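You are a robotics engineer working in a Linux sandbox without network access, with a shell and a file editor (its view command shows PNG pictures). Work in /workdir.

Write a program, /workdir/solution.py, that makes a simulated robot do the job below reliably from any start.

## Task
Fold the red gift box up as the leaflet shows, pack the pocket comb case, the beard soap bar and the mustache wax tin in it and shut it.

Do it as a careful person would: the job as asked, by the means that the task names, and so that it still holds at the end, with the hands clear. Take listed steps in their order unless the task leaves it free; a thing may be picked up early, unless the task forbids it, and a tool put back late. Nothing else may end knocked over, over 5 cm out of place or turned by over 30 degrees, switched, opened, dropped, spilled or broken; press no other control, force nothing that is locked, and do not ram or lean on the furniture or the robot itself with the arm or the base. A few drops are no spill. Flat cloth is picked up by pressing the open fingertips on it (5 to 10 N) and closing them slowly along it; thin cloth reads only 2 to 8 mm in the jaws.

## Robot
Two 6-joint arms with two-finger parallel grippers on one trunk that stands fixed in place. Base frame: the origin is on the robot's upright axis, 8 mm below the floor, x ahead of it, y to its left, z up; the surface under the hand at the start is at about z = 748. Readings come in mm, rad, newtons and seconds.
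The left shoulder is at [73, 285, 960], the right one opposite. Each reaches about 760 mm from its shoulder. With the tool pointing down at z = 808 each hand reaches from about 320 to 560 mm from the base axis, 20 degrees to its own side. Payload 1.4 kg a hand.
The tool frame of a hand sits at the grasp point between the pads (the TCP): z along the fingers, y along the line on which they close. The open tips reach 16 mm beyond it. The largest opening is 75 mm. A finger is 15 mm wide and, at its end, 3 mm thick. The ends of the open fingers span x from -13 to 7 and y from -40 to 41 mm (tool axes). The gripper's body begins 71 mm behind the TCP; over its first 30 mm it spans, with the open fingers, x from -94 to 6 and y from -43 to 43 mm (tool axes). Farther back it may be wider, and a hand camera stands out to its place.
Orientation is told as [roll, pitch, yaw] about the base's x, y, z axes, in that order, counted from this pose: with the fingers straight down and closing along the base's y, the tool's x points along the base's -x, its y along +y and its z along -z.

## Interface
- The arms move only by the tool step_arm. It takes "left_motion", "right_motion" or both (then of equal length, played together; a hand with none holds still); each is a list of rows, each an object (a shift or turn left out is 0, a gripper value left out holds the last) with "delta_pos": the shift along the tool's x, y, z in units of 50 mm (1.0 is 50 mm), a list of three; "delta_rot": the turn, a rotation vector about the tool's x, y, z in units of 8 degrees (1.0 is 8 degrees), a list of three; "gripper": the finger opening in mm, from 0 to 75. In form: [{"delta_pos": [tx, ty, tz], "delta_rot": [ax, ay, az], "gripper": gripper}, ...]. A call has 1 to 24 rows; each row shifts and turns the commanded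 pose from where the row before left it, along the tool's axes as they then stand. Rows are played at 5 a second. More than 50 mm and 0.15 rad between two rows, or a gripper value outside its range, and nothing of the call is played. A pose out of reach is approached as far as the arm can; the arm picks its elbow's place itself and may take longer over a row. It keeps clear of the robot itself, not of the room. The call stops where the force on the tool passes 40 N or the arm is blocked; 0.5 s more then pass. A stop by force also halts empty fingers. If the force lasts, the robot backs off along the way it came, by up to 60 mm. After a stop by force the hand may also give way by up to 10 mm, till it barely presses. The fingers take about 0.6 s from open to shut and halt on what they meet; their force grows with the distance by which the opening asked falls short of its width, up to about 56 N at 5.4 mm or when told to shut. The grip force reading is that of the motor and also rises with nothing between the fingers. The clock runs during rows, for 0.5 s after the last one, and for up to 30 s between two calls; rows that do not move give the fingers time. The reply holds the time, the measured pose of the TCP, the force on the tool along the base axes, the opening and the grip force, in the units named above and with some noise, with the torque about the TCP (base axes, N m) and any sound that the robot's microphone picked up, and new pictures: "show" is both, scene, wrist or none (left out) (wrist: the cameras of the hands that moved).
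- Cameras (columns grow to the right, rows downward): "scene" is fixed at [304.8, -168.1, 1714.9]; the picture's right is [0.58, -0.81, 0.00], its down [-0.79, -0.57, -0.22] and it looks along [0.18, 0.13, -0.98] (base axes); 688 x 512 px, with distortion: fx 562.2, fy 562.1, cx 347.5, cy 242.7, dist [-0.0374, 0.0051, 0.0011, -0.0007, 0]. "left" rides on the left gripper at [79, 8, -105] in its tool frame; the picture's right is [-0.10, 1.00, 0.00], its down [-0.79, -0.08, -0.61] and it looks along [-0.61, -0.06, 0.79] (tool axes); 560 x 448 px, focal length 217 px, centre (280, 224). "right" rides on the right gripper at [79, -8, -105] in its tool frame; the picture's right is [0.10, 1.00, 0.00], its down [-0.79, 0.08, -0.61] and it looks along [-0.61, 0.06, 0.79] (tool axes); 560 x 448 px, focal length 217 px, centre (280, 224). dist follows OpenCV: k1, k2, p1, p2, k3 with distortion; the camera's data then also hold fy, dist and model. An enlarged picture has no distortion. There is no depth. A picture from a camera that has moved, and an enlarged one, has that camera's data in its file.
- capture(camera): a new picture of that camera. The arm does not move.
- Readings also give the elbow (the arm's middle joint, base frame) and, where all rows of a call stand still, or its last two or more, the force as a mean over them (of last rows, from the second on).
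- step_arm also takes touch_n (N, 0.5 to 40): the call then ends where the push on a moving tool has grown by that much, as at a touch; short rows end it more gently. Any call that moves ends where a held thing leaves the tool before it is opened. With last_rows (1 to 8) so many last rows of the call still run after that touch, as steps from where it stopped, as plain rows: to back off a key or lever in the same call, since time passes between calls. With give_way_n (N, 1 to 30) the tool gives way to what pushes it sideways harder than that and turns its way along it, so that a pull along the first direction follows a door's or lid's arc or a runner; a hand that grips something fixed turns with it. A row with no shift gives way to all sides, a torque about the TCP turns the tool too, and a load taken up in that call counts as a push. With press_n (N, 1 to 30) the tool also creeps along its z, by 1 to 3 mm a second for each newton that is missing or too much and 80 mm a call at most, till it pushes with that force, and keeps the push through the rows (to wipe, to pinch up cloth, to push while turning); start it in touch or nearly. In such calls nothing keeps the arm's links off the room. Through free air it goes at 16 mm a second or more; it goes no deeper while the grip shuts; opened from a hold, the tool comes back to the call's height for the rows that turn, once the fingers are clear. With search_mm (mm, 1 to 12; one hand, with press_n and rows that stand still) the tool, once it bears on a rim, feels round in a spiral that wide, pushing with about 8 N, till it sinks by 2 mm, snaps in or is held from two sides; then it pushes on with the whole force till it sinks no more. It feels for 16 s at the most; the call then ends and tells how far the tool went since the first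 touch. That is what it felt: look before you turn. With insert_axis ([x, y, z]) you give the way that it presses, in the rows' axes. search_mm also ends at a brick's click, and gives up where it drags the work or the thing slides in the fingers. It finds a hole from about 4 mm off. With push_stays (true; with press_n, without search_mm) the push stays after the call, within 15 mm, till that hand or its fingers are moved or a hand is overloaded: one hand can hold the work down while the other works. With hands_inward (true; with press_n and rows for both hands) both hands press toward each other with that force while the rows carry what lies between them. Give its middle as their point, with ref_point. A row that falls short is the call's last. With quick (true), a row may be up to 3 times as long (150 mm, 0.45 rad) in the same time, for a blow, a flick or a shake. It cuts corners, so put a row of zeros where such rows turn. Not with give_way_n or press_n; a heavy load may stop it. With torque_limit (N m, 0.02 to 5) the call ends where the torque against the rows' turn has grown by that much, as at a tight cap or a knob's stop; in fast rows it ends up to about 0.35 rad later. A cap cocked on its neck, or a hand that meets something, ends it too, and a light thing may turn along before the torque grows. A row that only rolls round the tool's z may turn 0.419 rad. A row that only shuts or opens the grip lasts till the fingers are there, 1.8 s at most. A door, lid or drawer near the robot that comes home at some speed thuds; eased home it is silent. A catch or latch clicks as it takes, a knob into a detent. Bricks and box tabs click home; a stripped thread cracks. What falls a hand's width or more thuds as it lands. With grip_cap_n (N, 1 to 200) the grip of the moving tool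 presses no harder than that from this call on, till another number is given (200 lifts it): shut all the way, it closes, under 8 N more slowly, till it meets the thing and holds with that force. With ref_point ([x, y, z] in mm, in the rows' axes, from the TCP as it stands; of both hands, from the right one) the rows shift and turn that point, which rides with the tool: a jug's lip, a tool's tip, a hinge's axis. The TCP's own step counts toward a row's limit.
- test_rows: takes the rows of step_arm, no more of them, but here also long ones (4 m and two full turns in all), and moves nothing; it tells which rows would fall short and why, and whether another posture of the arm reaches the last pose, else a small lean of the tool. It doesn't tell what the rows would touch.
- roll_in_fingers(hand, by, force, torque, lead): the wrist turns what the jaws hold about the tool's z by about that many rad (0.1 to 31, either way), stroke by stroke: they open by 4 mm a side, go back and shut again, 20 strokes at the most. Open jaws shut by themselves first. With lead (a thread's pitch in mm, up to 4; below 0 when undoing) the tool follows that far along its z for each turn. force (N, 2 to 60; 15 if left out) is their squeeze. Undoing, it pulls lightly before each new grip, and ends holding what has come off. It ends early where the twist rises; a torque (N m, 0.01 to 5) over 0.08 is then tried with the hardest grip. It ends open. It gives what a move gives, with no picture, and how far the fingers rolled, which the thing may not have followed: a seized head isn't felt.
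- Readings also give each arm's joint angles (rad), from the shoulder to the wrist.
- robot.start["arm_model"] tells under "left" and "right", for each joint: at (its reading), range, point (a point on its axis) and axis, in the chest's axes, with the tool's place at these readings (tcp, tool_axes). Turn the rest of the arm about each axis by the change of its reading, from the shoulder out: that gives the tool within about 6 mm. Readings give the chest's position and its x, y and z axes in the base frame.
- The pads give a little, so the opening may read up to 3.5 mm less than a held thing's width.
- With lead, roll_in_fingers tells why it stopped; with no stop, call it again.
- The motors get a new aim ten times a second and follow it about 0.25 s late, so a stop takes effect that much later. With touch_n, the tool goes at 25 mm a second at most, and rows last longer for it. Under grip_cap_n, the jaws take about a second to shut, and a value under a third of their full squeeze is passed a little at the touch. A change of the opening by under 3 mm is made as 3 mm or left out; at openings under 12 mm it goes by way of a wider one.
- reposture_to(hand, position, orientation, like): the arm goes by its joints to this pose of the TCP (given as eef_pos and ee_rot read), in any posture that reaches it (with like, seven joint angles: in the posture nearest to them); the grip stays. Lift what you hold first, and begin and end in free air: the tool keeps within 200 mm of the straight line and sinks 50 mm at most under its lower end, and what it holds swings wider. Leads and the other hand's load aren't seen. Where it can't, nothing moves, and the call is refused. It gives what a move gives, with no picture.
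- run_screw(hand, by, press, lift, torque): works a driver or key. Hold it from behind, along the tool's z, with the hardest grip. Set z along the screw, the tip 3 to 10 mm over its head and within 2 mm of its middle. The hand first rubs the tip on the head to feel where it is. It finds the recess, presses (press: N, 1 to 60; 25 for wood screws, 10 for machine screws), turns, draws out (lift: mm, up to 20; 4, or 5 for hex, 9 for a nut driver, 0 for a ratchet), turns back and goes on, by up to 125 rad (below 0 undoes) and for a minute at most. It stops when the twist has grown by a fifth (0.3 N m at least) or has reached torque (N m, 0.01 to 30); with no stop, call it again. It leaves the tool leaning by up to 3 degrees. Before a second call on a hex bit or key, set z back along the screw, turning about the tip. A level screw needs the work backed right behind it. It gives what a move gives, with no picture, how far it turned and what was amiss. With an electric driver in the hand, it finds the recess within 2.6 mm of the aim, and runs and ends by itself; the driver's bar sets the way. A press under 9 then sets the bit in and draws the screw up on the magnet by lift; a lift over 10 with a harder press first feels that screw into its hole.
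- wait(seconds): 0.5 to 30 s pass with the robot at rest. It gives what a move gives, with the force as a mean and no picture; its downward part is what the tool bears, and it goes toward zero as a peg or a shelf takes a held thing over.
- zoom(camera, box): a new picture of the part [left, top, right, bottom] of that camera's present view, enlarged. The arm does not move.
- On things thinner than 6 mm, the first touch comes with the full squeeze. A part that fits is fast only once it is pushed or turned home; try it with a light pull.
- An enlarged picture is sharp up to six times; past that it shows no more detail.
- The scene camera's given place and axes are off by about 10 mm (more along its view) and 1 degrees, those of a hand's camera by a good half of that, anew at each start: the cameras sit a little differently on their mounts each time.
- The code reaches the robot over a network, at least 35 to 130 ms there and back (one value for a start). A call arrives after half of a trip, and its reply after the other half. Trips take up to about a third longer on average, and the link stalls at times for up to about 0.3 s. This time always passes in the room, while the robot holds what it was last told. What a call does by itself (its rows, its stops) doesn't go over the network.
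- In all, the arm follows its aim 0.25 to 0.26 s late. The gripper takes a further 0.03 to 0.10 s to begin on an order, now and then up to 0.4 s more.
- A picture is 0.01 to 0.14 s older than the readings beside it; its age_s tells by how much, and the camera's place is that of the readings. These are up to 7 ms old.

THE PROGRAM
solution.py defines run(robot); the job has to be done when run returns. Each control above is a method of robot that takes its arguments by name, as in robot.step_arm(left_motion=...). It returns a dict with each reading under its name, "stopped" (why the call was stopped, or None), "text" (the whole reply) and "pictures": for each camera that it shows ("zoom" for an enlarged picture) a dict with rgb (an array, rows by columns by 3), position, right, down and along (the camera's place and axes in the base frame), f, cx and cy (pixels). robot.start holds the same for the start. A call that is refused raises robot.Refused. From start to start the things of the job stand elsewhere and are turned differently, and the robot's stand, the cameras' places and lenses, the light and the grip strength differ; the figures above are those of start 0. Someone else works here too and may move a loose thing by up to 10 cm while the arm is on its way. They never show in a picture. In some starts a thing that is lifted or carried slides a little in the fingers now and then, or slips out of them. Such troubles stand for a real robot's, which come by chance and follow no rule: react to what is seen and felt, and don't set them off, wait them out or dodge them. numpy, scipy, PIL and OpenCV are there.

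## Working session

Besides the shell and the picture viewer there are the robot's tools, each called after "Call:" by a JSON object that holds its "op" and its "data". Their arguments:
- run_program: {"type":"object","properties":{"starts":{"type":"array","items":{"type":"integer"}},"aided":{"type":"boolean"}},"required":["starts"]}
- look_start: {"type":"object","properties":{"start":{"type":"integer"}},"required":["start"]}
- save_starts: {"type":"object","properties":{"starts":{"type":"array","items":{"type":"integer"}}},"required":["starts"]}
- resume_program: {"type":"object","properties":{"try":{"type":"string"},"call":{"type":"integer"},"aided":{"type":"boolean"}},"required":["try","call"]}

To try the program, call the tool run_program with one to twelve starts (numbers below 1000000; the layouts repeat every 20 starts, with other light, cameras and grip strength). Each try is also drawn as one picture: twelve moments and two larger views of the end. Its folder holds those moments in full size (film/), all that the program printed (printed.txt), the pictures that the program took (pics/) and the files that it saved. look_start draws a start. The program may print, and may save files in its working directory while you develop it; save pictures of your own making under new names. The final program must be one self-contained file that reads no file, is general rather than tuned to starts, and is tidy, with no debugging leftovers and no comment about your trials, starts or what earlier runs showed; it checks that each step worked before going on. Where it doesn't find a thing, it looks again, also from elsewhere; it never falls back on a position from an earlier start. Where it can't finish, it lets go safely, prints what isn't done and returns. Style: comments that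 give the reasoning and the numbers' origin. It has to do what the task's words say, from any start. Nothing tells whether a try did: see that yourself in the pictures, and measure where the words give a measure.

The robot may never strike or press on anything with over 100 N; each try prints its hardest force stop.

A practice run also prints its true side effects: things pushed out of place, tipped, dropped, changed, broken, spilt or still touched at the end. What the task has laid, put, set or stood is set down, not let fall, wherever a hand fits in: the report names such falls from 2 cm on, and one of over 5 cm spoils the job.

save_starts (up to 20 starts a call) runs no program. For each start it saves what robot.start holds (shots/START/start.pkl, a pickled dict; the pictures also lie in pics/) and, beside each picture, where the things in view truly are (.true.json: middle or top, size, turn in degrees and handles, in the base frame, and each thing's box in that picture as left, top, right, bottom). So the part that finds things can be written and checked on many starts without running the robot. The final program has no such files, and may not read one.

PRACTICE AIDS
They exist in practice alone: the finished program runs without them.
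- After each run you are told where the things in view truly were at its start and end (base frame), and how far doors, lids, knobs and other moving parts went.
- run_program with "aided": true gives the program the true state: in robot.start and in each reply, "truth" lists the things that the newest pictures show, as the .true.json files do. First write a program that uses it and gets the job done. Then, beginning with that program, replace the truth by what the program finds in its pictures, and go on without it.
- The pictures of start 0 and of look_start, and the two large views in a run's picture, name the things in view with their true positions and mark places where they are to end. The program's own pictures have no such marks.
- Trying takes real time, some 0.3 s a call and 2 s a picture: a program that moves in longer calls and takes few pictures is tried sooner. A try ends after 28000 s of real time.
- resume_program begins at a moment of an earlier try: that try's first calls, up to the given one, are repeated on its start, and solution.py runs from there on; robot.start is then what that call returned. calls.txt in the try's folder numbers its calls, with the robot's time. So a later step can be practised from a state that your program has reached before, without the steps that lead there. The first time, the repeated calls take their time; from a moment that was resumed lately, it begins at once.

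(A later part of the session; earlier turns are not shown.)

```bash
cd /workdir/dev; cat kin.py arm.py x.py box.py
```

```text
import numpy as np
from scipy.spatial.transform import Rotation as Rot

def rotv(v): return Rot.from_rotvec(v).as_matrix()
def logr(R): return Rot.from_matrix(R).as_rotvec()
def pose(R=None, p=(0, 0, 0)):
    T = np.eye(4)
    if R is not None: T[:3, :3] = R
    T[:3, 3] = p
    return T
def unit(v):
    v = np.asarray(v, float); return v / np.linalg.norm(v)
DOWN = np.diag([-1., 1., -1.])
def read_pose(r, h):
    return pose(Rot.from_euler('xyz', r[h + '_ee_rot']).as_matrix() @ DOWN, r[h + '_eef_pos'])
def tool(z, x=None, y=None):
    z = unit(z)
    if x is not None:
        x = unit(np.asarray(x, float) - z * np.dot(x, z)); y = np.cross(z, x)
    else:
        y = unit(np.asarray(y, float) - z * np.dot(y, z)); x = np.cross(y, z)
    return np.c_[x, y, z]
REAL = [0, 1, 3, 4, 5, 6]
class Chain:
    def __init__(s, m, chest=(0, 0, 960)):
        c = np.array(chest, float)
        s.q0 = np.array(m['at'])[REAL]; s.lim = np.array(m['range'])[REAL]
        s.pt = np.array(m['point'])[REAL] + c
        s.ax = np.array([unit(a) for a in np.array(m['axis'])[REAL]])
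        u, _, vt = np.linalg.svd(np.array(m['tool_axes']).T)
        s.T0 = pose(u @ vt, np.array(m['tcp']) + c)
    def fk(s, q, jac=False):
        T = np.eye(4); A = []; P = []
        for a, p, d in zip(s.ax, s.pt, np.asarray(q) - s.q0):
            A.append(T[:3, :3] @ a); P.append(T[:3, :3] @ p + T[:3, 3])
            R = rotv(a * d); T = T @ pose(R, p - R @ p)
        T = T @ s.T0
        if not jac: return T
        A = np.array(A); P = np.array(P)
        return T, np.vstack([np.cross(A, T[:3, 3] - P).T, A.T]), P
    def ik(s, T, q):
        q = np.array(q, float); W = np.array([1, 1, 1, 200, 200, 200.])
        for _ in range(60):
            C, J, _ = s.fk(q, True)
            e = np.r_[T[:3, 3] - C[:3, 3], logr(T[:3, :3] @ C[:3, :3].T)] * W
            if np.linalg.norm(e) < 0.02: break
            J = J * W[:, None]
            d = np.linalg.solve(J.T @ J + 25 * np.eye(6), J.T @ e)
            q = np.clip(q + d * min(1, 0.4 / np.abs(d).max()), s.lim[:, 0], s.lim[:, 1])
        return q, np.linalg.norm(e)
def between(A, B, t):
    return pose(A[:3, :3] @ rotv(t * logr(A[:3, :3].T @ B[:3, :3])), A[:3, 3] + t * (B[:3, 3] - A[:3, 3]))
def row(A, B, g=None):
    D = np.linalg.inv(A) @ B
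    r = {'delta_pos': (D[:3, 3] / 50).tolist(), 'delta_rot': (logr(D[:3, :3]) / np.radians(8)).tolist()}
    if g is not None: r['gripper'] = float(g)
    return r
import re
HANDS=('left','right')
TIP=pose(None,(-1,0,15.5))
SAG=np.radians([0,.05,.14,.4,.45,0]); PLAY=np.radians([.18,.06,.04,.04,.04,.02]); HANG=np.radians([0,0,0,.1,.12,.15])
LAG=np.radians([.2,.8,.6,.42,.4,.38])
def app(T,X): return np.asarray(X,float)@T[:3,:3].T+T[:3,3]
KP=np.array([80,80,80,10,10,10.])
class Unreachable(Exception): pass
class Arm:
    def __init__(s,h,r):
        s.h=h; s.ch=Chain(r['arm_model'][h],(0,0,960)); s.aim=read_pose(r,h)
        s.off=np.zeros(6); s.base=np.eye(4); s.way=np.zeros(6); s.fr=np.c_[np.zeros(6),np.zeros(6),LAG]; s.cov=np.tile(np.diag(np.radians([.5,.05,.12])**2),(6,1,1)); s.read(r); s.g0=s.grav(s.q); s.goal=s.q.copy(); s.g=75; s.force=np.zeros(3); s.sent=75
    def read(s,r):
        s.q=s.ch.ik(read_pose(r,s.h),np.array(r[s.h+'_joint angles'])[REAL])[0]; s.F=np.array(r[s.h+'_wrist_force']); s.width=r[s.h+'_gripper_width']
    def grav(s,q):
        T,J,P=s.ch.fk(q,True); A=J[3:].T; tau=np.zeros(6)
        for k,c,m in [(1,(P[1]+P[2])/2,1.47),(2,(P[2]+P[3])/2,0.98),(3,(P[3]+P[4])/2,0.47),(4,(P[4]+P[5])/2,0.4),(5,app(T,[-40,0,-90.]),0.6)]:
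            tau[:k+1]+=(A[:k+1]*np.cross(c-P[:k+1],[0,0,-9.81e-3*m])).sum(1)
        return tau
    def dq(s,q,way):
        g=s.grav(q); return s.off+SAG*g+HANG*np.tanh(g/.05)-PLAY*way
    def feat(s,q): return np.c_[np.ones(6),(s.grav(q)-s.g0)*[1,1,1,8,8,0],s.way]
    def learn(s,q0):
        f=s.feat(s.q); e=s.ch.ik(s.aim,s.q)[0]-s.q-(f*s.fr).sum(1)
        for j in range(6):
            if abs(s.q[j]-q0[j])>.012 and .9<abs(s.way[j])<1.1:
                P=s.cov[j]; P[0,0]+=np.radians(.05)**2; k=P@f[j]/(f[j]@P@f[j]+np.radians(.2)**2); s.fr[j]+=k*e[j]; P-=np.outer(k,f[j]@P)
    def tip(s,q=None):
        q=s.q if q is None else q
        return s.base@s.ch.fk(q+s.dq(q,s.way))@TIP
    def solve(s,T,q=None):
        q=s.goal if q is None else q
        lim=s.ch.lim; s.ch.lim=lim+s.off[:,None]+[.03,-.03]
        qt,e=s.ch.ik(np.linalg.inv(s.base)@T@np.linalg.inv(TIP),q+s.off); s.ch.lim=lim
        if e>1: raise Unreachable(f'{s.h} {e:.1f} {np.round(qt,2)} {np.round(T[:3,3])}')
        return qt-s.dq(qt-s.off,s.way)
    def line(s,pts,step=25,turn=.12):
        out=[];A,FA,gA=s.tip(s.goal),s.force,s.g;q=s.goal
        for p in pts:
            B,FB,gB=p if isinstance(p,tuple) else (p,np.zeros(3),None)
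            if gB is None: gB=gA
            n=max(1,int(np.ceil(max(np.linalg.norm(B[:3,3]-A[:3,3])/step,np.linalg.norm(logr(A[:3,:3].T@B[:3,:3]))/turn,np.linalg.norm(FB-FA)/3.01))))
            for i in range(n):
                t=(i+1)/n; q=s.solve(between(A,B,t),q); out.append((q,FA+t*(FB-FA),gA+t*(gB-gA)))
            A,FA,gA=B,FB,gB
        return out
    def give(s,q,F):
        T,J,_=s.ch.fk(q+s.off,True); F=s.base[:3,:3].T@F
        return J.T@np.r_[F,np.cross(15.5*T[:3,2],F)]/1000/KP
    def swing(s,T):
        q=s.solve(T,s.ch.q0*[1,1,1,1,1,0]); n=1
        while True:
            Q=[s.goal+(q-s.goal)*i/n for i in range(n+1)]; F=[s.ch.fk(a) for a in Q]
            if all(np.linalg.norm(a[:3,3]-b[:3,3])<38 and np.linalg.norm(logr(a[:3,:3].T@b[:3,:3]))<.115 for a,b in zip(F,F[1:])): return [(a,np.zeros(3),s.g) for a in Q[1:]]
            n+=1+n//3
class Rig:
    def __init__(s,robot):
        s.robot=robot; s.r=robot.start; s.arm={h:Arm(h,s.r) for h in HANDS}; s.calls=0
    def play(s,paths,grip={},free=(),**kw):
        n=max([len(p) for p in paths.values()]+[1])
        paths={h:list(paths.get(h,[])) or [(s.arm[h].goal,s.arm[h].force,s.arm[h].g)] for h in set(paths)|set(grip)}
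        q0={h:s.arm[h].q for h in HANDS}
        i=0
        while i<n:
            rows={}
            for h,p in paths.items():
                a=s.arm[h]; rows[h+'_motion']=R=[]
                for k in range(i,min(n,i+24)):
                    q,a.force,a.g=p[min(k,len(p)-1)]; a.g=grip.get(h,a.g); g=a.g if abs(a.g-a.sent)>=3 or (a.g!=a.sent and k>=len(p)-1) else None; a.sent=a.sent if g is None else g; d=q-a.goal; a.way=a.way+(np.sign(d)-a.way)*np.minimum(1,np.abs(d)/.004); a.goal=q
                    T=a.ch.fk(q+(a.feat(q)*a.fr).sum(1)+a.give(q,a.force))
                    T=between(a.aim,T,min(1,49/(np.linalg.norm(T[:3,3]-a.aim[:3,3])+1e-9),.147/(np.linalg.norm(logr(a.aim[:3,:3].T@T[:3,:3]))+1e-9)))
                    R.append(row(a.aim,T,g)); a.aim=T
            s.r=r=s.robot.step_arm(**rows,**kw); s.calls+=1
            for a in s.arm.values(): a.read(r)
            pickle.dump((s.calls,{h:(a.ch.ik(a.aim,a.q)[0]-a.q,a.ch.fk(a.q,True)[1].T@np.r_[a.F/1000,r[h+'_wrist_torque']],a.q,a.goal) for h,a in s.arm.items()},r.get('truth')),open('jl.pkl','ab'))
            ex=[l for l in r['text'].split('\n') if not l.startswith(('left_','right_','time','chest','left joints','right joints','truth','stops so')) and 'mean' not in l]
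            if ex: print('  !!',s.calls,ex)
            if r['stopped'] and 'held thing' in r['stopped']:
                for h,a in s.arm.items(): a.aim=read_pose(r,h); a.sent=a.width; paths.setdefault(h,[(a.goal,a.force,a.g)])
                i+=int(re.search(r'in row (\d+)',r['text'])[1]); n=max(n,i+1); continue
            if r['stopped'] or 'out of reach' in r['text']:
                for h in HANDS if r['stopped'] else paths:
                    a=s.arm[h]; a.aim=read_pose(r,h); a.goal=a.q.copy(); a.force=np.zeros(3); a.sent=-9
                return False
            i+=24
        for h in free:
            s.arm[h].learn(q0[h])
        return True
    def settle(s,hs,tol=1.,n=4):
        for _ in range(n):
            hs=[h for h in hs if np.linalg.norm(s.err(h))>tol]
            if not hs: break
            for h in hs:
                a=s.arm[h]; e=a.goal-a.q; sg=np.sign(e)
                a.way=np.where(np.abs(e)<np.radians([.1,.15,.15,.2,.2,.4]),a.way,np.where(a.way*sg>.5,a.way+.7*e/a.fr[:,2],.8*sg))
            s.play({h:[] for h in hs})
    def err(s,h):
        a=s.arm[h]; return a.tip()[:3,3]-a.tip(a.goal)[:3,3]
# experiment helpers
import pickle,cv2,builtins
def print(*a): builtins.print(*a,file=open('o.txt','a'))
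np.set_printoptions(suppress=True,precision=1,linewidth=200)
def ori(az,lean=0,to=0):
    """camera side toward az (deg, box frame); hand leans by lean toward azimuth to"""
    a,l,t=np.radians([az,lean,to])
    return rotv(l*np.array([-np.sin(t),np.cos(t),0]))@tool([0,0,-1],x=[np.cos(a),np.sin(a),0])
SH={'left':'L','right':'R','front':'f','back':'b','wall':'w','outer':'o','inner':'i','top':'t','ear':'e','lid':'l','wing':'g','tuck':'tk','flap':''}
class Halt(Exception): pass
class X(Rig):
    G=np.eye(4)
    def __init__(s,robot):
        Rig.__init__(s,robot); s.sc=s.r['pictures']['scene']; s.fix=np.eye(4); s.B=flat(385,0,740,-90); s.ang={}
    def log(s,cam,pic):
        a=s.arm.get(cam); T=s.fix@given(pic) if a is None else a.tip()@getattr(a,'mount',np.eye(4))
        pickle.dump(dict(call=s.calls,cam=cam,pic={**pic,'rgb':cv2.imencode('.png',pic['rgb'])[1]},T=T,B=s.B,G=s.G,ang=dict(s.ang),truth=s.r.get('truth'),q={h:(b.q,b.way) for h,b in s.arm.items()}),open('views.pkl','ab'))
    def P(s,p,R): return s.B@pose(R,p)
    def W(s,p,R,F=(0,0,0),g=None,off=(0,0,0)): return (s.B@at(p,R,off),s.B[:3,:3]@F,g)
    def wait(s,t,tag=None):
        s.r=s.robot.wait(seconds=t); s.calls+=1
        for a in s.arm.values(): a.read(s.r)
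        if tag: s.state(tag)
    def state(s,tag=''):
        o=[]
        for t in s.r.get('truth',[]):
            if t['name']=='red gift box': o.insert(0,'box%s y%d t%d'%(np.round(app(inv(s.B)@s.G,t['centre'])).astype(int),t['yaw'],t['tilt']))
        o+=[''.join(SH[w] for w in n.split())+'=%.0f'%v for n,v in angs(s).items() if abs(v)>1.9]
        Bi=np.linalg.inv(s.B)
        print(s.calls,tag,*['%s%s F%s'%(h[0].upper(),(Bi@s.arm[h].tip())[:3,3],np.round(Bi[:3,:3]@s.arm[h].F).astype(int)) for h in getattr(s,'hs',HANDS)],*o[:1],*sorted(o[1:]))
    def go(s,tag=None,step=25,turn=.12,free=False,grip={},swing=False,kw={},learn=False,**tg):
        s.hs=list(tg)
        paths={h:(s.arm[h].swing(T) if swing else s.arm[h].line(T if isinstance(T,list) else [T],step,turn)) for h,T in tg.items()}
        if not s.play(paths,grip,free=list(tg) if free or learn else (),**kw) and 'touch_n' not in kw: s.state('STOP'); s.snap('stop'); raise Halt
        if free: s.settle(list(tg))
        if tag is not None: s.state(tag)
    def snap(s,name,p=(0,30,30),w=130,hands=()):
        sc=s.sc;d=app(s.B,p)-sc['position']; z=d@sc['along']; u=sc['cx']+sc['f']*(d@sc['right'])/z; v=sc['cy']+sc['f']*(d@sc['down'])/z
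        if w:
            s.r=r={**s.r,**s.robot.zoom(camera='scene',box=[int(u-w),int(v-w*.75),int(u+w),int(v+w*.75)])}; s.calls+=1
            cv2.imwrite(f's{s.calls:03d}_{name}.png',r['pictures']['zoom']['rgb'][...,::-1])
        for h in hands:
            r=s.robot.capture(camera=h); s.calls+=1; cv2.imwrite(f's{s.calls:03d}_{name}_{h}.png',r['pictures'][h]['rgb'][::-1,::-1,::-1])
    def save(s,name):
        d=dict(s.__dict__); d.pop('robot'); d['arm']={h:{**a.__dict__,'ch':a.ch.__dict__} for h,a in s.arm.items()}; pickle.dump(d,open(name+'.pkl','wb')); print('saved',name,s.calls)
    @staticmethod
    def load(robot,f):
        s=X.__new__(X); s.__dict__=pickle.load(open(f,'rb')); s.robot=robot
        for h,d in list(s.arm.items()):
            a=Arm.__new__(Arm); a.__dict__=d; c=Chain.__new__(Chain); c.__dict__=d['ch']; a.ch=c; s.arm[h]=a
        return s
GEO=pickle.load(open('/workdir/dev/truthgeo.pkl','rb'))[0]
def trueB(x,gauge=False):
    X_=[];Y=[]
    for t in x.r['truth']:
        n=t['name'][13:]
        if t['name']=='red gift box': X_.append([0,0]);Y.append(t['centre'][:2]); yaw=t['yaw']; z=t['foot_top_z'][0]
        if n in ('front wall','back wall','left outer wall','right outer wall'): X_.append(GEO[n+':pivot']);Y.append(t['pivot'][:2])
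    X_=np.array(X_);Y=np.array(Y);a=X_-X_.mean(0);b=Y-Y.mean(0)
    an=np.arctan2((a[:,0]*b[:,1]-a[:,1]*b[:,0]).sum()+3000*np.sin(np.radians(yaw)),(a*b).sum()+3000*np.cos(np.radians(yaw)));R=rotv([0,0,an])
    T=pose(R,np.r_[Y.mean(0)-R[:2,:2]@X_.mean(0),z if gauge else x.B[2,3]-x.G[2,3]])
    if gauge: x.G=x.B@inv(T); print('gauge',x.B[:3,3]-T[:3,3],np.degrees(logr(x.G[:3,:3])))
    x.B=x.G@T

def at(p,R,off=(0,0,0)):
    return pose(R,np.asarray(p,float)-R@np.asarray(off,float))
def hz(x,h,name,y=0,w=50):
    k=1 if h=='left' else -1
    d=np.array([0,y,16.])-[79,8*k,-105]; z=d@[-.61,-.06*k,.79]; u=280+217*(d@[-.1*k,1,0])/z; v=224+217*(d@[-.79,-.08*k,-.61])/z
    r=x.robot.zoom(camera=h,box=[int(u-w),int(v-w*.75),int(u+w),int(v+w*.75)]); x.calls+=1
    cv2.imwrite(f's{x.calls:03d}_{name}.png',r['pictures']['zoom']['rgb'][::-1,::-1,::-1])
def rd(ax,deg): return rotv(unit(ax)*np.radians(deg))
def up(x):
    for a in x.arm.values(): a.force=np.zeros(3); a.g=a.sent=a.width
def angs(x):
    T={t['name'][13:]:t for t in x.r.get('truth',[]) if 'now' in t}; A={n:t['now'] for n,t in T.items()}
    def tilt(n):
        a=x.B[:3,:3].T@T[n]['axis']*(1 if 'left' in n else -1); return np.degrees(np.arctan2(a[2],a[1]))
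    for n in T:
        if 'back ear' in n: A.setdefault('back wall',tilt(n))
        if 'front ear' in n: A.setdefault('front wall',-tilt(n))
    for n in T:
        if 'wing' in n and 'back wall' in A: A.setdefault('lid',(tilt(n)+90)%360-90-A['back wall'])
    return A
def mirror(P): return [(-u,v) for u,v in P[::-1]]
def both(P): return P+mirror(P)
EAR=[(86,58),(133.5,58),(137.4,62),(137.4,96.3),(112.5,110.3),(86,112)]
PANELS={'base':(None,None,None,both([(88.3,-56),(88.3,56)])),
 'front':('base',(0,-56),(-1,0),[(0,-102.6),(7.6,-105.8),(10.8,-113.4),(86,-113.4),(86,-56),(-86,-56),(-86,-113.4),(-10.8,-113.4),(-7.6,-105.8)]),
 'back':('base',(0,56),(1,0),both([(86,56),(86,114.3)])),
 'lid':('back',(0,114.3),(1,0),both([(80,114.3),(80,223.7)])),
 'tuck':('lid',(0,223.7),(1,0),both([(75.7,223.7),(75.7,253.5),(74.1,261.9),(69.2,269.2),(62.2,273.9),(53.8,275.6)]))}
for h,k in (('left',-1),('right',1)):
    for n,par,u,P in [('front ear','front',86,[(a,-b) for a,b in EAR[::-1]]),('back ear','back',86,EAR),
        ('outer','base',88.3,[(88.3,-56.7),(146.4,-56.7),(146.4,56.7),(88.3,56.7)]),
        ('top',h+' outer',146.4,[(146.4,-53.7),(151,-53.5),(151,53.5),(146.4,53.7)]),
        ('inner',h+' top',151,[(151,-53.5),(206.8,-50.7),(206.8,50.7),(151,53.5)]),
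        ('wing','lid',80,[(80,116),(86.6,116.8),(95.9,120.9),(104.2,127.1),(113,136.6),(121.5,148.5),(129.5,162.1),(129.5,201),(80,218.6)])]:
        PANELS[h+' '+n]=(par,(k*u,0),(0,-k),P if k>0 else mirror(P))
def fold(ang):
    T={}
    for n,(par,p,a,_) in PANELS.items():
        if par is None: T[n]=np.eye(4); continue
        R=rotv(np.r_[a,0]*np.radians(ang.get(n,0))); p=np.r_[p,1.]
        T[n]=T[par]@pose(R,p-R@p)
    return T
```

```bash
cd /workdir/dev; cat prim.py e5.py; cat mk.sh last.sh
```

```text
def O(lean,rock=0,yaw=0): return rd([0,0,1],yaw+1e-9)@rd([0,1,0],lean+1e-9)@rd([1,0,0],-rock+1e-9)@ori(270)
def look(x):
    x.r={**x.r,**x.robot.capture(camera='scene')}; x.calls+=1; trueB(x)
def drag(x,goal,p0=(125,10),n=6):
    P=x.P; W=x.W; G=pose(rd([0,0,1],goal[2]),[goal[0],goal[1],x.B[2,3]])
    for k in range(n):
        D=np.linalg.inv(x.B)@G; d=D[:3,3]; an=np.degrees(logr(D[:3,:3])[2])
        if np.linalg.norm(d)<12 and abs(an)<4: break
        Rw={h:x.B[:3,:3].T@rd([0,0,1],-90)@R for h,R in zip(HANDS,(ori(200,20,190),ori(340,20,350)))}; p={'left':np.array([-p0[0],p0[1],4.]),'right':np.array([p0[0],p0[1],4.])}
        if k==0: x.go(swing=True,grip=dict(left=0,right=0),**{h:P(p[h]+[0,0,30],Rw[h]) for h in HANDS})
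        x.go(free=True,**{h:P(p[h]+[0,0,6],Rw[h]) for h in HANDS})
        N=8
        pt=lambda h,t:rd([0,0,1],an*t+1e-9)@p[h]+t*d
        x.go('drag',step=10,**{h:[W(p[h],Rw[h],(0,0,-N))]*2+[W(pt(h,t),Rw[h],.5*N*unit(pt(h,t+.01)-pt(h,t))+[0,0,-N]) for t in (.05,.25,.5,.75,1,1,1)]+[W(pt(h,1),Rw[h],[0,0,-N]),W(pt(h,1)+[0,0,20],Rw[h])] for h in HANDS})
        look(x)
MY=np.diag([1,-1,1.])
def OE(nu,k,lean,rock=0,yaw=0):
    R=O(lean,rock,yaw); return rd([0,0,1],nu+1e-9)@(R if k>0 else MY@R@MY)
def hold(x,h,p,R,N=12,swing=False,g=0):
    a=x.arm[h]; T=np.linalg.inv(x.B)@a.tip(a.goal); p=np.r_[p,3.]
    if a.force[2]<-1: x.go(**{h:[x.W(T[:3,3],T[:3,:3]),x.W(T[:3,3]+[0,0,25],T[:3,:3])]})
    x.go(swing=swing,grip={h:g},**{h:x.P(p+[0,0,25],R)}); x.go(free=True,**{h:x.P(p+[0,0,7],R)})
    x.go(step=4,**{h:[x.W(p,R,(0,0,-3))]*3+[x.W(p,R,(0,0,-N))]})
def pop(x,h,name,E,nu,k,L,N=6,ws=(8,18,28,38),g=50,lean=6,rock=-20,step=11,t=6,again=False):
    a=x.arm[h]; Z=rd([0,0,1],nu+1e-9); E=np.r_[E,0.]; off=(6*-np.sign(rock),-k*g/2,0); R=OE(nu,k,lean,rock,4*np.sign(rock)); D=4; o=[]; Bi=np.linalg.inv(x.B@pose(Z,E))
    h2=HANDS[h=='left']; b=x.arm[h2]; HT=b.tip(b.goal); F0=b.force.copy(); HF=lambda n:(HT,F0+x.B[:3,:3]@Z@[n*.7,0,0],None)
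    Q=lambda u,z,F=(0,0,0),R=R:x.W(E+Z@[u,0,z],R,Z@F,g,off)
    def note(): o.extend([app(Bi@a.tip(),off)[::2],'%.0f'%angs(x).get(name,-9)])
    if not again: x.go(swing=True,grip={h:g},**{h:Q(8,40)[0]})
    x.go(free=True,kw=dict(show='wrist'),**{h:[Q(4,6)]})
    x.go(step=4,**{h:[Q(3,0,(0,0,-D))]*2+[Q(0,0,(-min(N,4)-.6*D,0,-D))]*2+[Q(0,0,(-N,0,-D))],h2:[HF(0)]*3+[HF(4)]*3+[HF(N)]}); note()
    pts=[]
    for w in ws:
        c,s=np.cos(np.radians(w)),np.sin(np.radians(w)); pts.append(Q(L*c-L,L*s,(-N*c,0,-N*s*.8)))
    x.go(step=step,**{h:pts}); note()
    x.wait(t,'held'); x.go(**{h:[Q(L*c-L,L*s*.8),Q(10,L*s*.7),Q(10,25)],h2:HF(0)}); note()
    print(name,N,'|',*o)
_d=np.arange(0,74,3.); _S=np.array([(0,-6,6,0,3),(30,-33,7,1.2,10),(57,-57,7,2.5,21),(73,-90,7,3,29)])
FING=np.array([[np.interp(d,_S[:,0],_S[:,1])*(1-t)+7*t,np.interp(d,_S[:,0],_S[:,j]),-d] for d in _d for j in (3,4) for t in np.linspace(0,1,12)])
def hull(g=0,which=(1,-1)): return np.vstack([(FING+[0,g/2,0])*[1,s,1] for s in which])
def touch(x,name,p,R,gap=0,g=0,which=(1,-1),off=(0,0,0),side=-1):
    """tip pose (box frame) at blank point p of a panel, backed off along its normal till the fingers just touch its outer (side=-1) face"""
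    T=fold(x.ang)[name]; Rp=T[:3,:3].T@R; H=(hull(g,which)-off)@Rp.T+np.r_[p,1.]; poly=np.array(PANELS[name][3],'f')
    ins=np.array([cv2.pointPolygonTest(poly,(float(a),float(b)),False)>=0 for a,b in H[:,:2]])
    d=(side*(H[ins,2]-1)).min()
    return at(app(T,np.r_[p,1+side*(1+gap-d)]),R,off)
MX=np.diag([-1,1,1.])
def mir(k,R): return R if k>0 else MX@R@MY
def lift(x,h,dz=30,d=(0,0)):
    a=x.arm[h]; T=np.linalg.inv(x.B)@a.tip(a.goal)
    x.go(**{h:[x.W(T[:3,3],T[:3,:3]),x.W(T[:3,3]+[*d,dz],T[:3,:3])]})
def raise_back(x):
    P=x.P; W=x.W; S=dict(show='both')
    def G(t,w=None,d=26,g=None):
        w=np.interp(t,[0,60],[38,15]) if w is None else w
        x.ang={'back':t,'right wing':w}
        return (x.B@fold(x.ang)['right wing']@pose(rd([0,0,1],8)@O(90),[80+d,180,1]),np.zeros(3),g)
    x.go('out',right=[P([150,180,55],O(30,-5)),G(0,d=62,g=30)],free=True)
    x.go(step=8,right=[G(0,d=26)],free=True)
    x.go('grip',right=[G(0,d=26,g=0)]*6,kw=dict(grip_cap_n=12))
    x.go('t76',step=15,right=[G(t) for t in (10,20,30,40,50,60,68,76)],kw=S)
    x.wait(8)
    x.go('rel',step=15,right=[G(64,17),G(52,17),G(42,17),G(42,17,g=30),G(42,17),G(42,17,80)],kw=S); x.ang={'back':30,'right wing':28}
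def over_back(x,top=156,N=7):
    W=x.W; S=dict(show='both')
    def A(t,u=None,f=0,r=None):
        x.ang.update({'back':min(150,max(30,t)),'lid':0}); c,s=np.cos(np.radians(t)),np.sin(np.radians(t))
        R=O(np.interp(t,[25,60,100,150],[72,70,55,40]),np.interp(t,[50,100,130],[-20,-5,0]) if r is None else np.interp(t,[80,130],[14,0])); r=r or np.interp(t,[85,125],[92,48])
        return W([u or np.interp(t,[28,90],[80,68]),56+r*c+4*s,r*s-4*c],R,f*np.array([0,-s,c]),0,(3,0,0))
    x.go(swing=True,right=A(30,180)[0],grip=dict(right=0)); x.go('in',right=A(30))
    x.go('t',step=12,right=[A(t,f=np.interp(t,[60,100,138,top],[0,1.5,2,N])) for t in np.linspace(35,top,15)],kw=S)
    x.wait(10)
    x.go('rel',step=15,right=[A(t,r=48) for t in (145,130,115,100,85)]+[A(85,180,r=48)],kw=S); x.ang.update(back=92,lid=1)
def iron(x,w0=28,w1=-12):
    S=dict(show='both')
    def G(w,d=14,g=None,b=95,l=1):
        x.ang.update({'right wing':w,'back':b,'lid':l})
        return (x.B@fold(x.ang)['right wing']@pose(rd([0,0,1],40)@O(90),[80+d,160+.5*d,1]),np.zeros(3),g)
    x.go(swing=True,right=G(w0,90)[0],grip=dict(right=35)); x.go('on',right=[G(w0)],free=True)
    x.go('grip',right=[G(w0,g=0)]*6+[G(w,b=100) for w in np.linspace(w0,w1,5)],kw=dict(grip_cap_n=25,**S)); x.wait(5)
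    x.go('off',right=[G(0,b=98),G(0,g=30),G(0),G(0,80)],kw=S)
def over_front(x,w0,top=156,N=7):
    P=x.P; W=x.W; S=dict(show='both'); R=OE(270,-1,15,-32)
    def Fw(t,f=0,d=0):
        x.ang['front']=t; c,s=np.cos(np.radians(t)),np.sin(np.radians(t)); l=np.radians(max(t,70))
        return W([62,-56-57.4*c+12*np.cos(l)-4*np.sin(l)-d,57.4*s-12*np.sin(l)-4*np.cos(l)],R,(0,f*s,f*c),0)
    x.go(right=[P([60,-130,50],R),Fw(w0,0,22),Fw(w0,0,10)],free=True,grip=dict(right=0))
    x.go('f',step=8,right=[Fw(t,np.interp(t,[138,top],[2.5,N])) for t in np.linspace(w0+2,top,13)],kw=S)
    x.wait(10)
    x.go('rel',step=10,right=[Fw(t) for t in (140,125,110,95,80)]+[W([80,-90,100],R)],kw=S); x.ang['front']=88
EARK={'back':((265,55,355),(258,56,346),(244,58,333),(220,58,315)),'front':((349,44,330),(349,45,335),(352,45,336),(374,43,364))}
def ear(x,h,n,top=158,rest=6,t0=-22):
    k=1 if h=='right' else -1; P=x.P; S=dict(show='both'); sh=lambda T,d:pose(None,x.B[:3,:3]@d)@T
    s=1 if n=='back' else -1; name=f'{h} {n} ear'; x.ang[n]=92
    def E(t,gap=0,f=1,tt=None):
        tt=t if tt is None else tt
        x.ang[name]=t; T=touch(x,name,(k*(86+np.interp(tt,[0,158],[39,44])),s*(56+np.interp(tt,[0,158],[12,9]))),mir(k,ori(*[np.interp(t,[-22,40,95,158],c) for c in zip(*EARK[n])])),gap)
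        return (x.B@T,x.B[:3,:3]@fold(x.ang)[name][:3,2]*f*(gap==0),0)
    T=E(t0,9)[0]
    x.go(swing=True,grip={h:0},**{h:sh(T,[45*k,0,20])})
    x.go('at',free=True,**{h:[sh(T,[30*k,0,0]),T]})
    x.go(n+'mid',step=10,kw=S,**{h:[E(u) for u in np.linspace(t0,90,7)[1:]]})
    x.go(n+'top',step=10,kw=S,**{h:[E(u) for u in np.linspace(90,top,5)[1:]]})
    x.wait(rest,'held'); e=.65*top-5
    pts=[E(u,np.interp(u,[e,top],[2,0]),0,top) for u in np.linspace(top,e,5)[1:]]+[E(e,12,0,top)]
    x.go('rel',step=10,kw=S,**{h:pts+[sh(pts[-1][0],[60*k,0,20])]}); x.ang[name]=92
def fear(x,h,top=156,rest=6,t0=-22):
    k=1 if h=='right' else -1; S=dict(show='both'); sh=lambda T,d:pose(None,x.B[:3,:3]@d)@T
    name=f'{h} front ear'; x.ang['front']=92
    def E(t,gap=0,f=1,two=True):
        x.ang[name]=t; az=np.interp(t,[40,90],[352,360])
        R=mir(k,ori(az,44,az+np.interp(t,[100,125],[0,3])) if two else ori(np.interp(t,[40,95],[349,354]),45,np.interp(t,[-22,95],[330,340])))
        T=touch(x,name,(k*(86+np.interp(t,[0,158],[40,43])),-56-12),R,gap,which=(-k,))
        g=0 if not two else 50 if t<100 else min(50,T[1,3]+57+np.interp(t,[100,130],[5,0]))
        return (x.B@T@pose(None,(0,k*g/2,0)),x.B[:3,:3]@fold(x.ang)[name][:3,2]*f*(gap==0)*np.interp(t,[100,140],[1,.3]),g)
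    T=E(t0,9,two=False)[0]
    x.go(swing=True,grip={h:0},**{h:sh(T,[45*k,0,25])})
    x.go('at',free=True,step=12,**{h:[sh(T,[30*k,0,3]),T]})
    x.go('one',step=10,kw=S,**{h:[E(u,two=False) for u in np.linspace(t0,95,7)[1:]]})
    x.go('re',step=10,kw=S,**{h:[E(u,3,0,False) for u in (75,55)]+[E(42,8,0,False),E(42,8),E(42,8),E(42,8)]})
    x.go('mid',step=10,kw=S,**{h:[E(u) for u in (60,80,100)]})
    x.go('top',step=4,kw=S,**{h:[E(u) for u in np.linspace(100,top,7)[1:]]})
    x.wait(rest,'held'); e=.65*top-5
    pts=[E(u,np.interp(u,[e,top],[2,0]),0) for u in np.linspace(top,e,5)[1:]]+[E(e,12)]
    x.go('rel',step=6,kw=S,**{h:pts+[sh(pts[-1][0],[60*k,0,20])]}); x.ang[name]=92
def side(x,h,rock=-33,v0=-5,d=44,pops=True):
    k=1 if h=='right' else -1; P=x.P; S=dict(show='both'); nu=0 if k>0 else 180; M=np.array([k,1,1.])
    if pops:
        pop(x,h,h+' inner wall',(k*206.8,-15),nu,k,58,ws=(10,20,40),rock=-32)
        pop(x,h,h+' inner wall',(k*206.8,-15),nu,k,58,N=4,ws=(20,40,60,80),again=True,rock=-32); x.save('b')
    def pts(ph,ps):
        x.ang.update({h+' outer':ph,h+' top':ps/2,h+' inner':ps/2}); T=fold(x.ang)
        return T[h+' inner'],T[h+' outer']
    def push(ph,ps,f=1.5,back=0,g=70):
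        I,_=pts(ph,ps); lam=np.interp(ph+ps,[32,100,190],[8,25,36]); R=mir(k,O(lam,rock))
        if ph+ps<80: p=app(I,[k*206.8,v0,0]); off=(0,g/2+5,-(56-d))
        else: p=app(I,[k*(151+d),v0,-3]); off=(0,g/2+1.5,-1)
        off=np.array(off)*[1,k,1]
        return x.W(p+[k*back,0,0],R,I[:3,2]*f*(back==0),g,off)
    def pinch(ps,sq=0):
        I,Ow=pts(88,ps); a=app(I,[k*(151+d),v0,-3]); b=app(Ow,[k*(88.3+16),v0,-3]); e=(b-a)*M
        return x.W((a+b)/2,mir(k,O(np.degrees(np.arctan2(-e[2],e[0])) if ps<160 else (180-ps)/2,rock)),(-k*1.,0,0),max(0,np.linalg.norm(e)-4-sq),(0,0,-1))
    x.go('near',free=True,grip={h:70},**{h:[pose(None,(0,0,25))@push(0,32,back=20)[0],push(0,32,back=10)]})
    for seg in ([(0,32),(0,45),(0,60),(8,70),(20,70),(35,70),(50,70)],[(65,70),(78,70),(87,70)],[(88,85),(88,100)]):
        x.go('p%d'%seg[-1][0],step=8,kw=S,**{h:[push(*a) for a in seg]})
    x.snap('up',(86*k,0,30),80)
    for seg in ((100,110,120,130),(140,150,160),(170,180)):
        x.go('q%d'%seg[-1],step=4,turn=.05,kw={**S,'grip_cap_n':200},**{h:[pinch(a) for a in seg]})
    sh=lambda p,dz:(pose(None,(0,0,dz))@p[0],*p[1:])
    x.go('sq',kw={**S,'grip_cap_n':15},**{h:[pinch(180,20)]*6}); hz(x,HANDS[k<0],'z',w=70)
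    x.go('press',step=4,kw=S,**{h:[sh(pinch(180,20),-15)]*3})
    x.go('press2',step=4,kw={**S,'grip_cap_n':40},**{h:[sh(pinch(180,20),-30)]*3}); hz(x,HANDS[k<0],'z',w=70)
    x.go(**{h:[pinch(180,20)]*2})
    x.go('open',kw=S,**{h:[pinch(180,-25)]*4+[(pose(None,(0,0,70))@pinch(180)[0],np.zeros(3),None)]}); x.snap('end',(86*k,0,30),80,hands=HANDS)
def run(robot):
    x=X.load(robot,'/workdir/runs/053_start2/a.pkl'); P=x.P; RH=ori(171,28,198)
    lift(x,'left',80); x.go(left=P([-31,-7,75],RH),grip=dict(left=0)); hold(x,'left',(-31,-7),RH,12); look(x); x.state()
    side(x,'right'); x.save('c')
cd /workdir/dev; cat kin.py arm.py x.py box.py see.py prim.py e5.py > ../solution.py; python3 dry.py "$@" 2>&1 | grep -v '^  File\|^    \|^Trace'
d=$(ls -d /workdir/runs/* | tail -1); echo $d; cat $d/o.txt; ls $d/s*.png >/dev/null 2>&1 && G=0.7 python3 /workdir/dev/mont.py ${1:-4} ${2:-400} $d/s*.png
```

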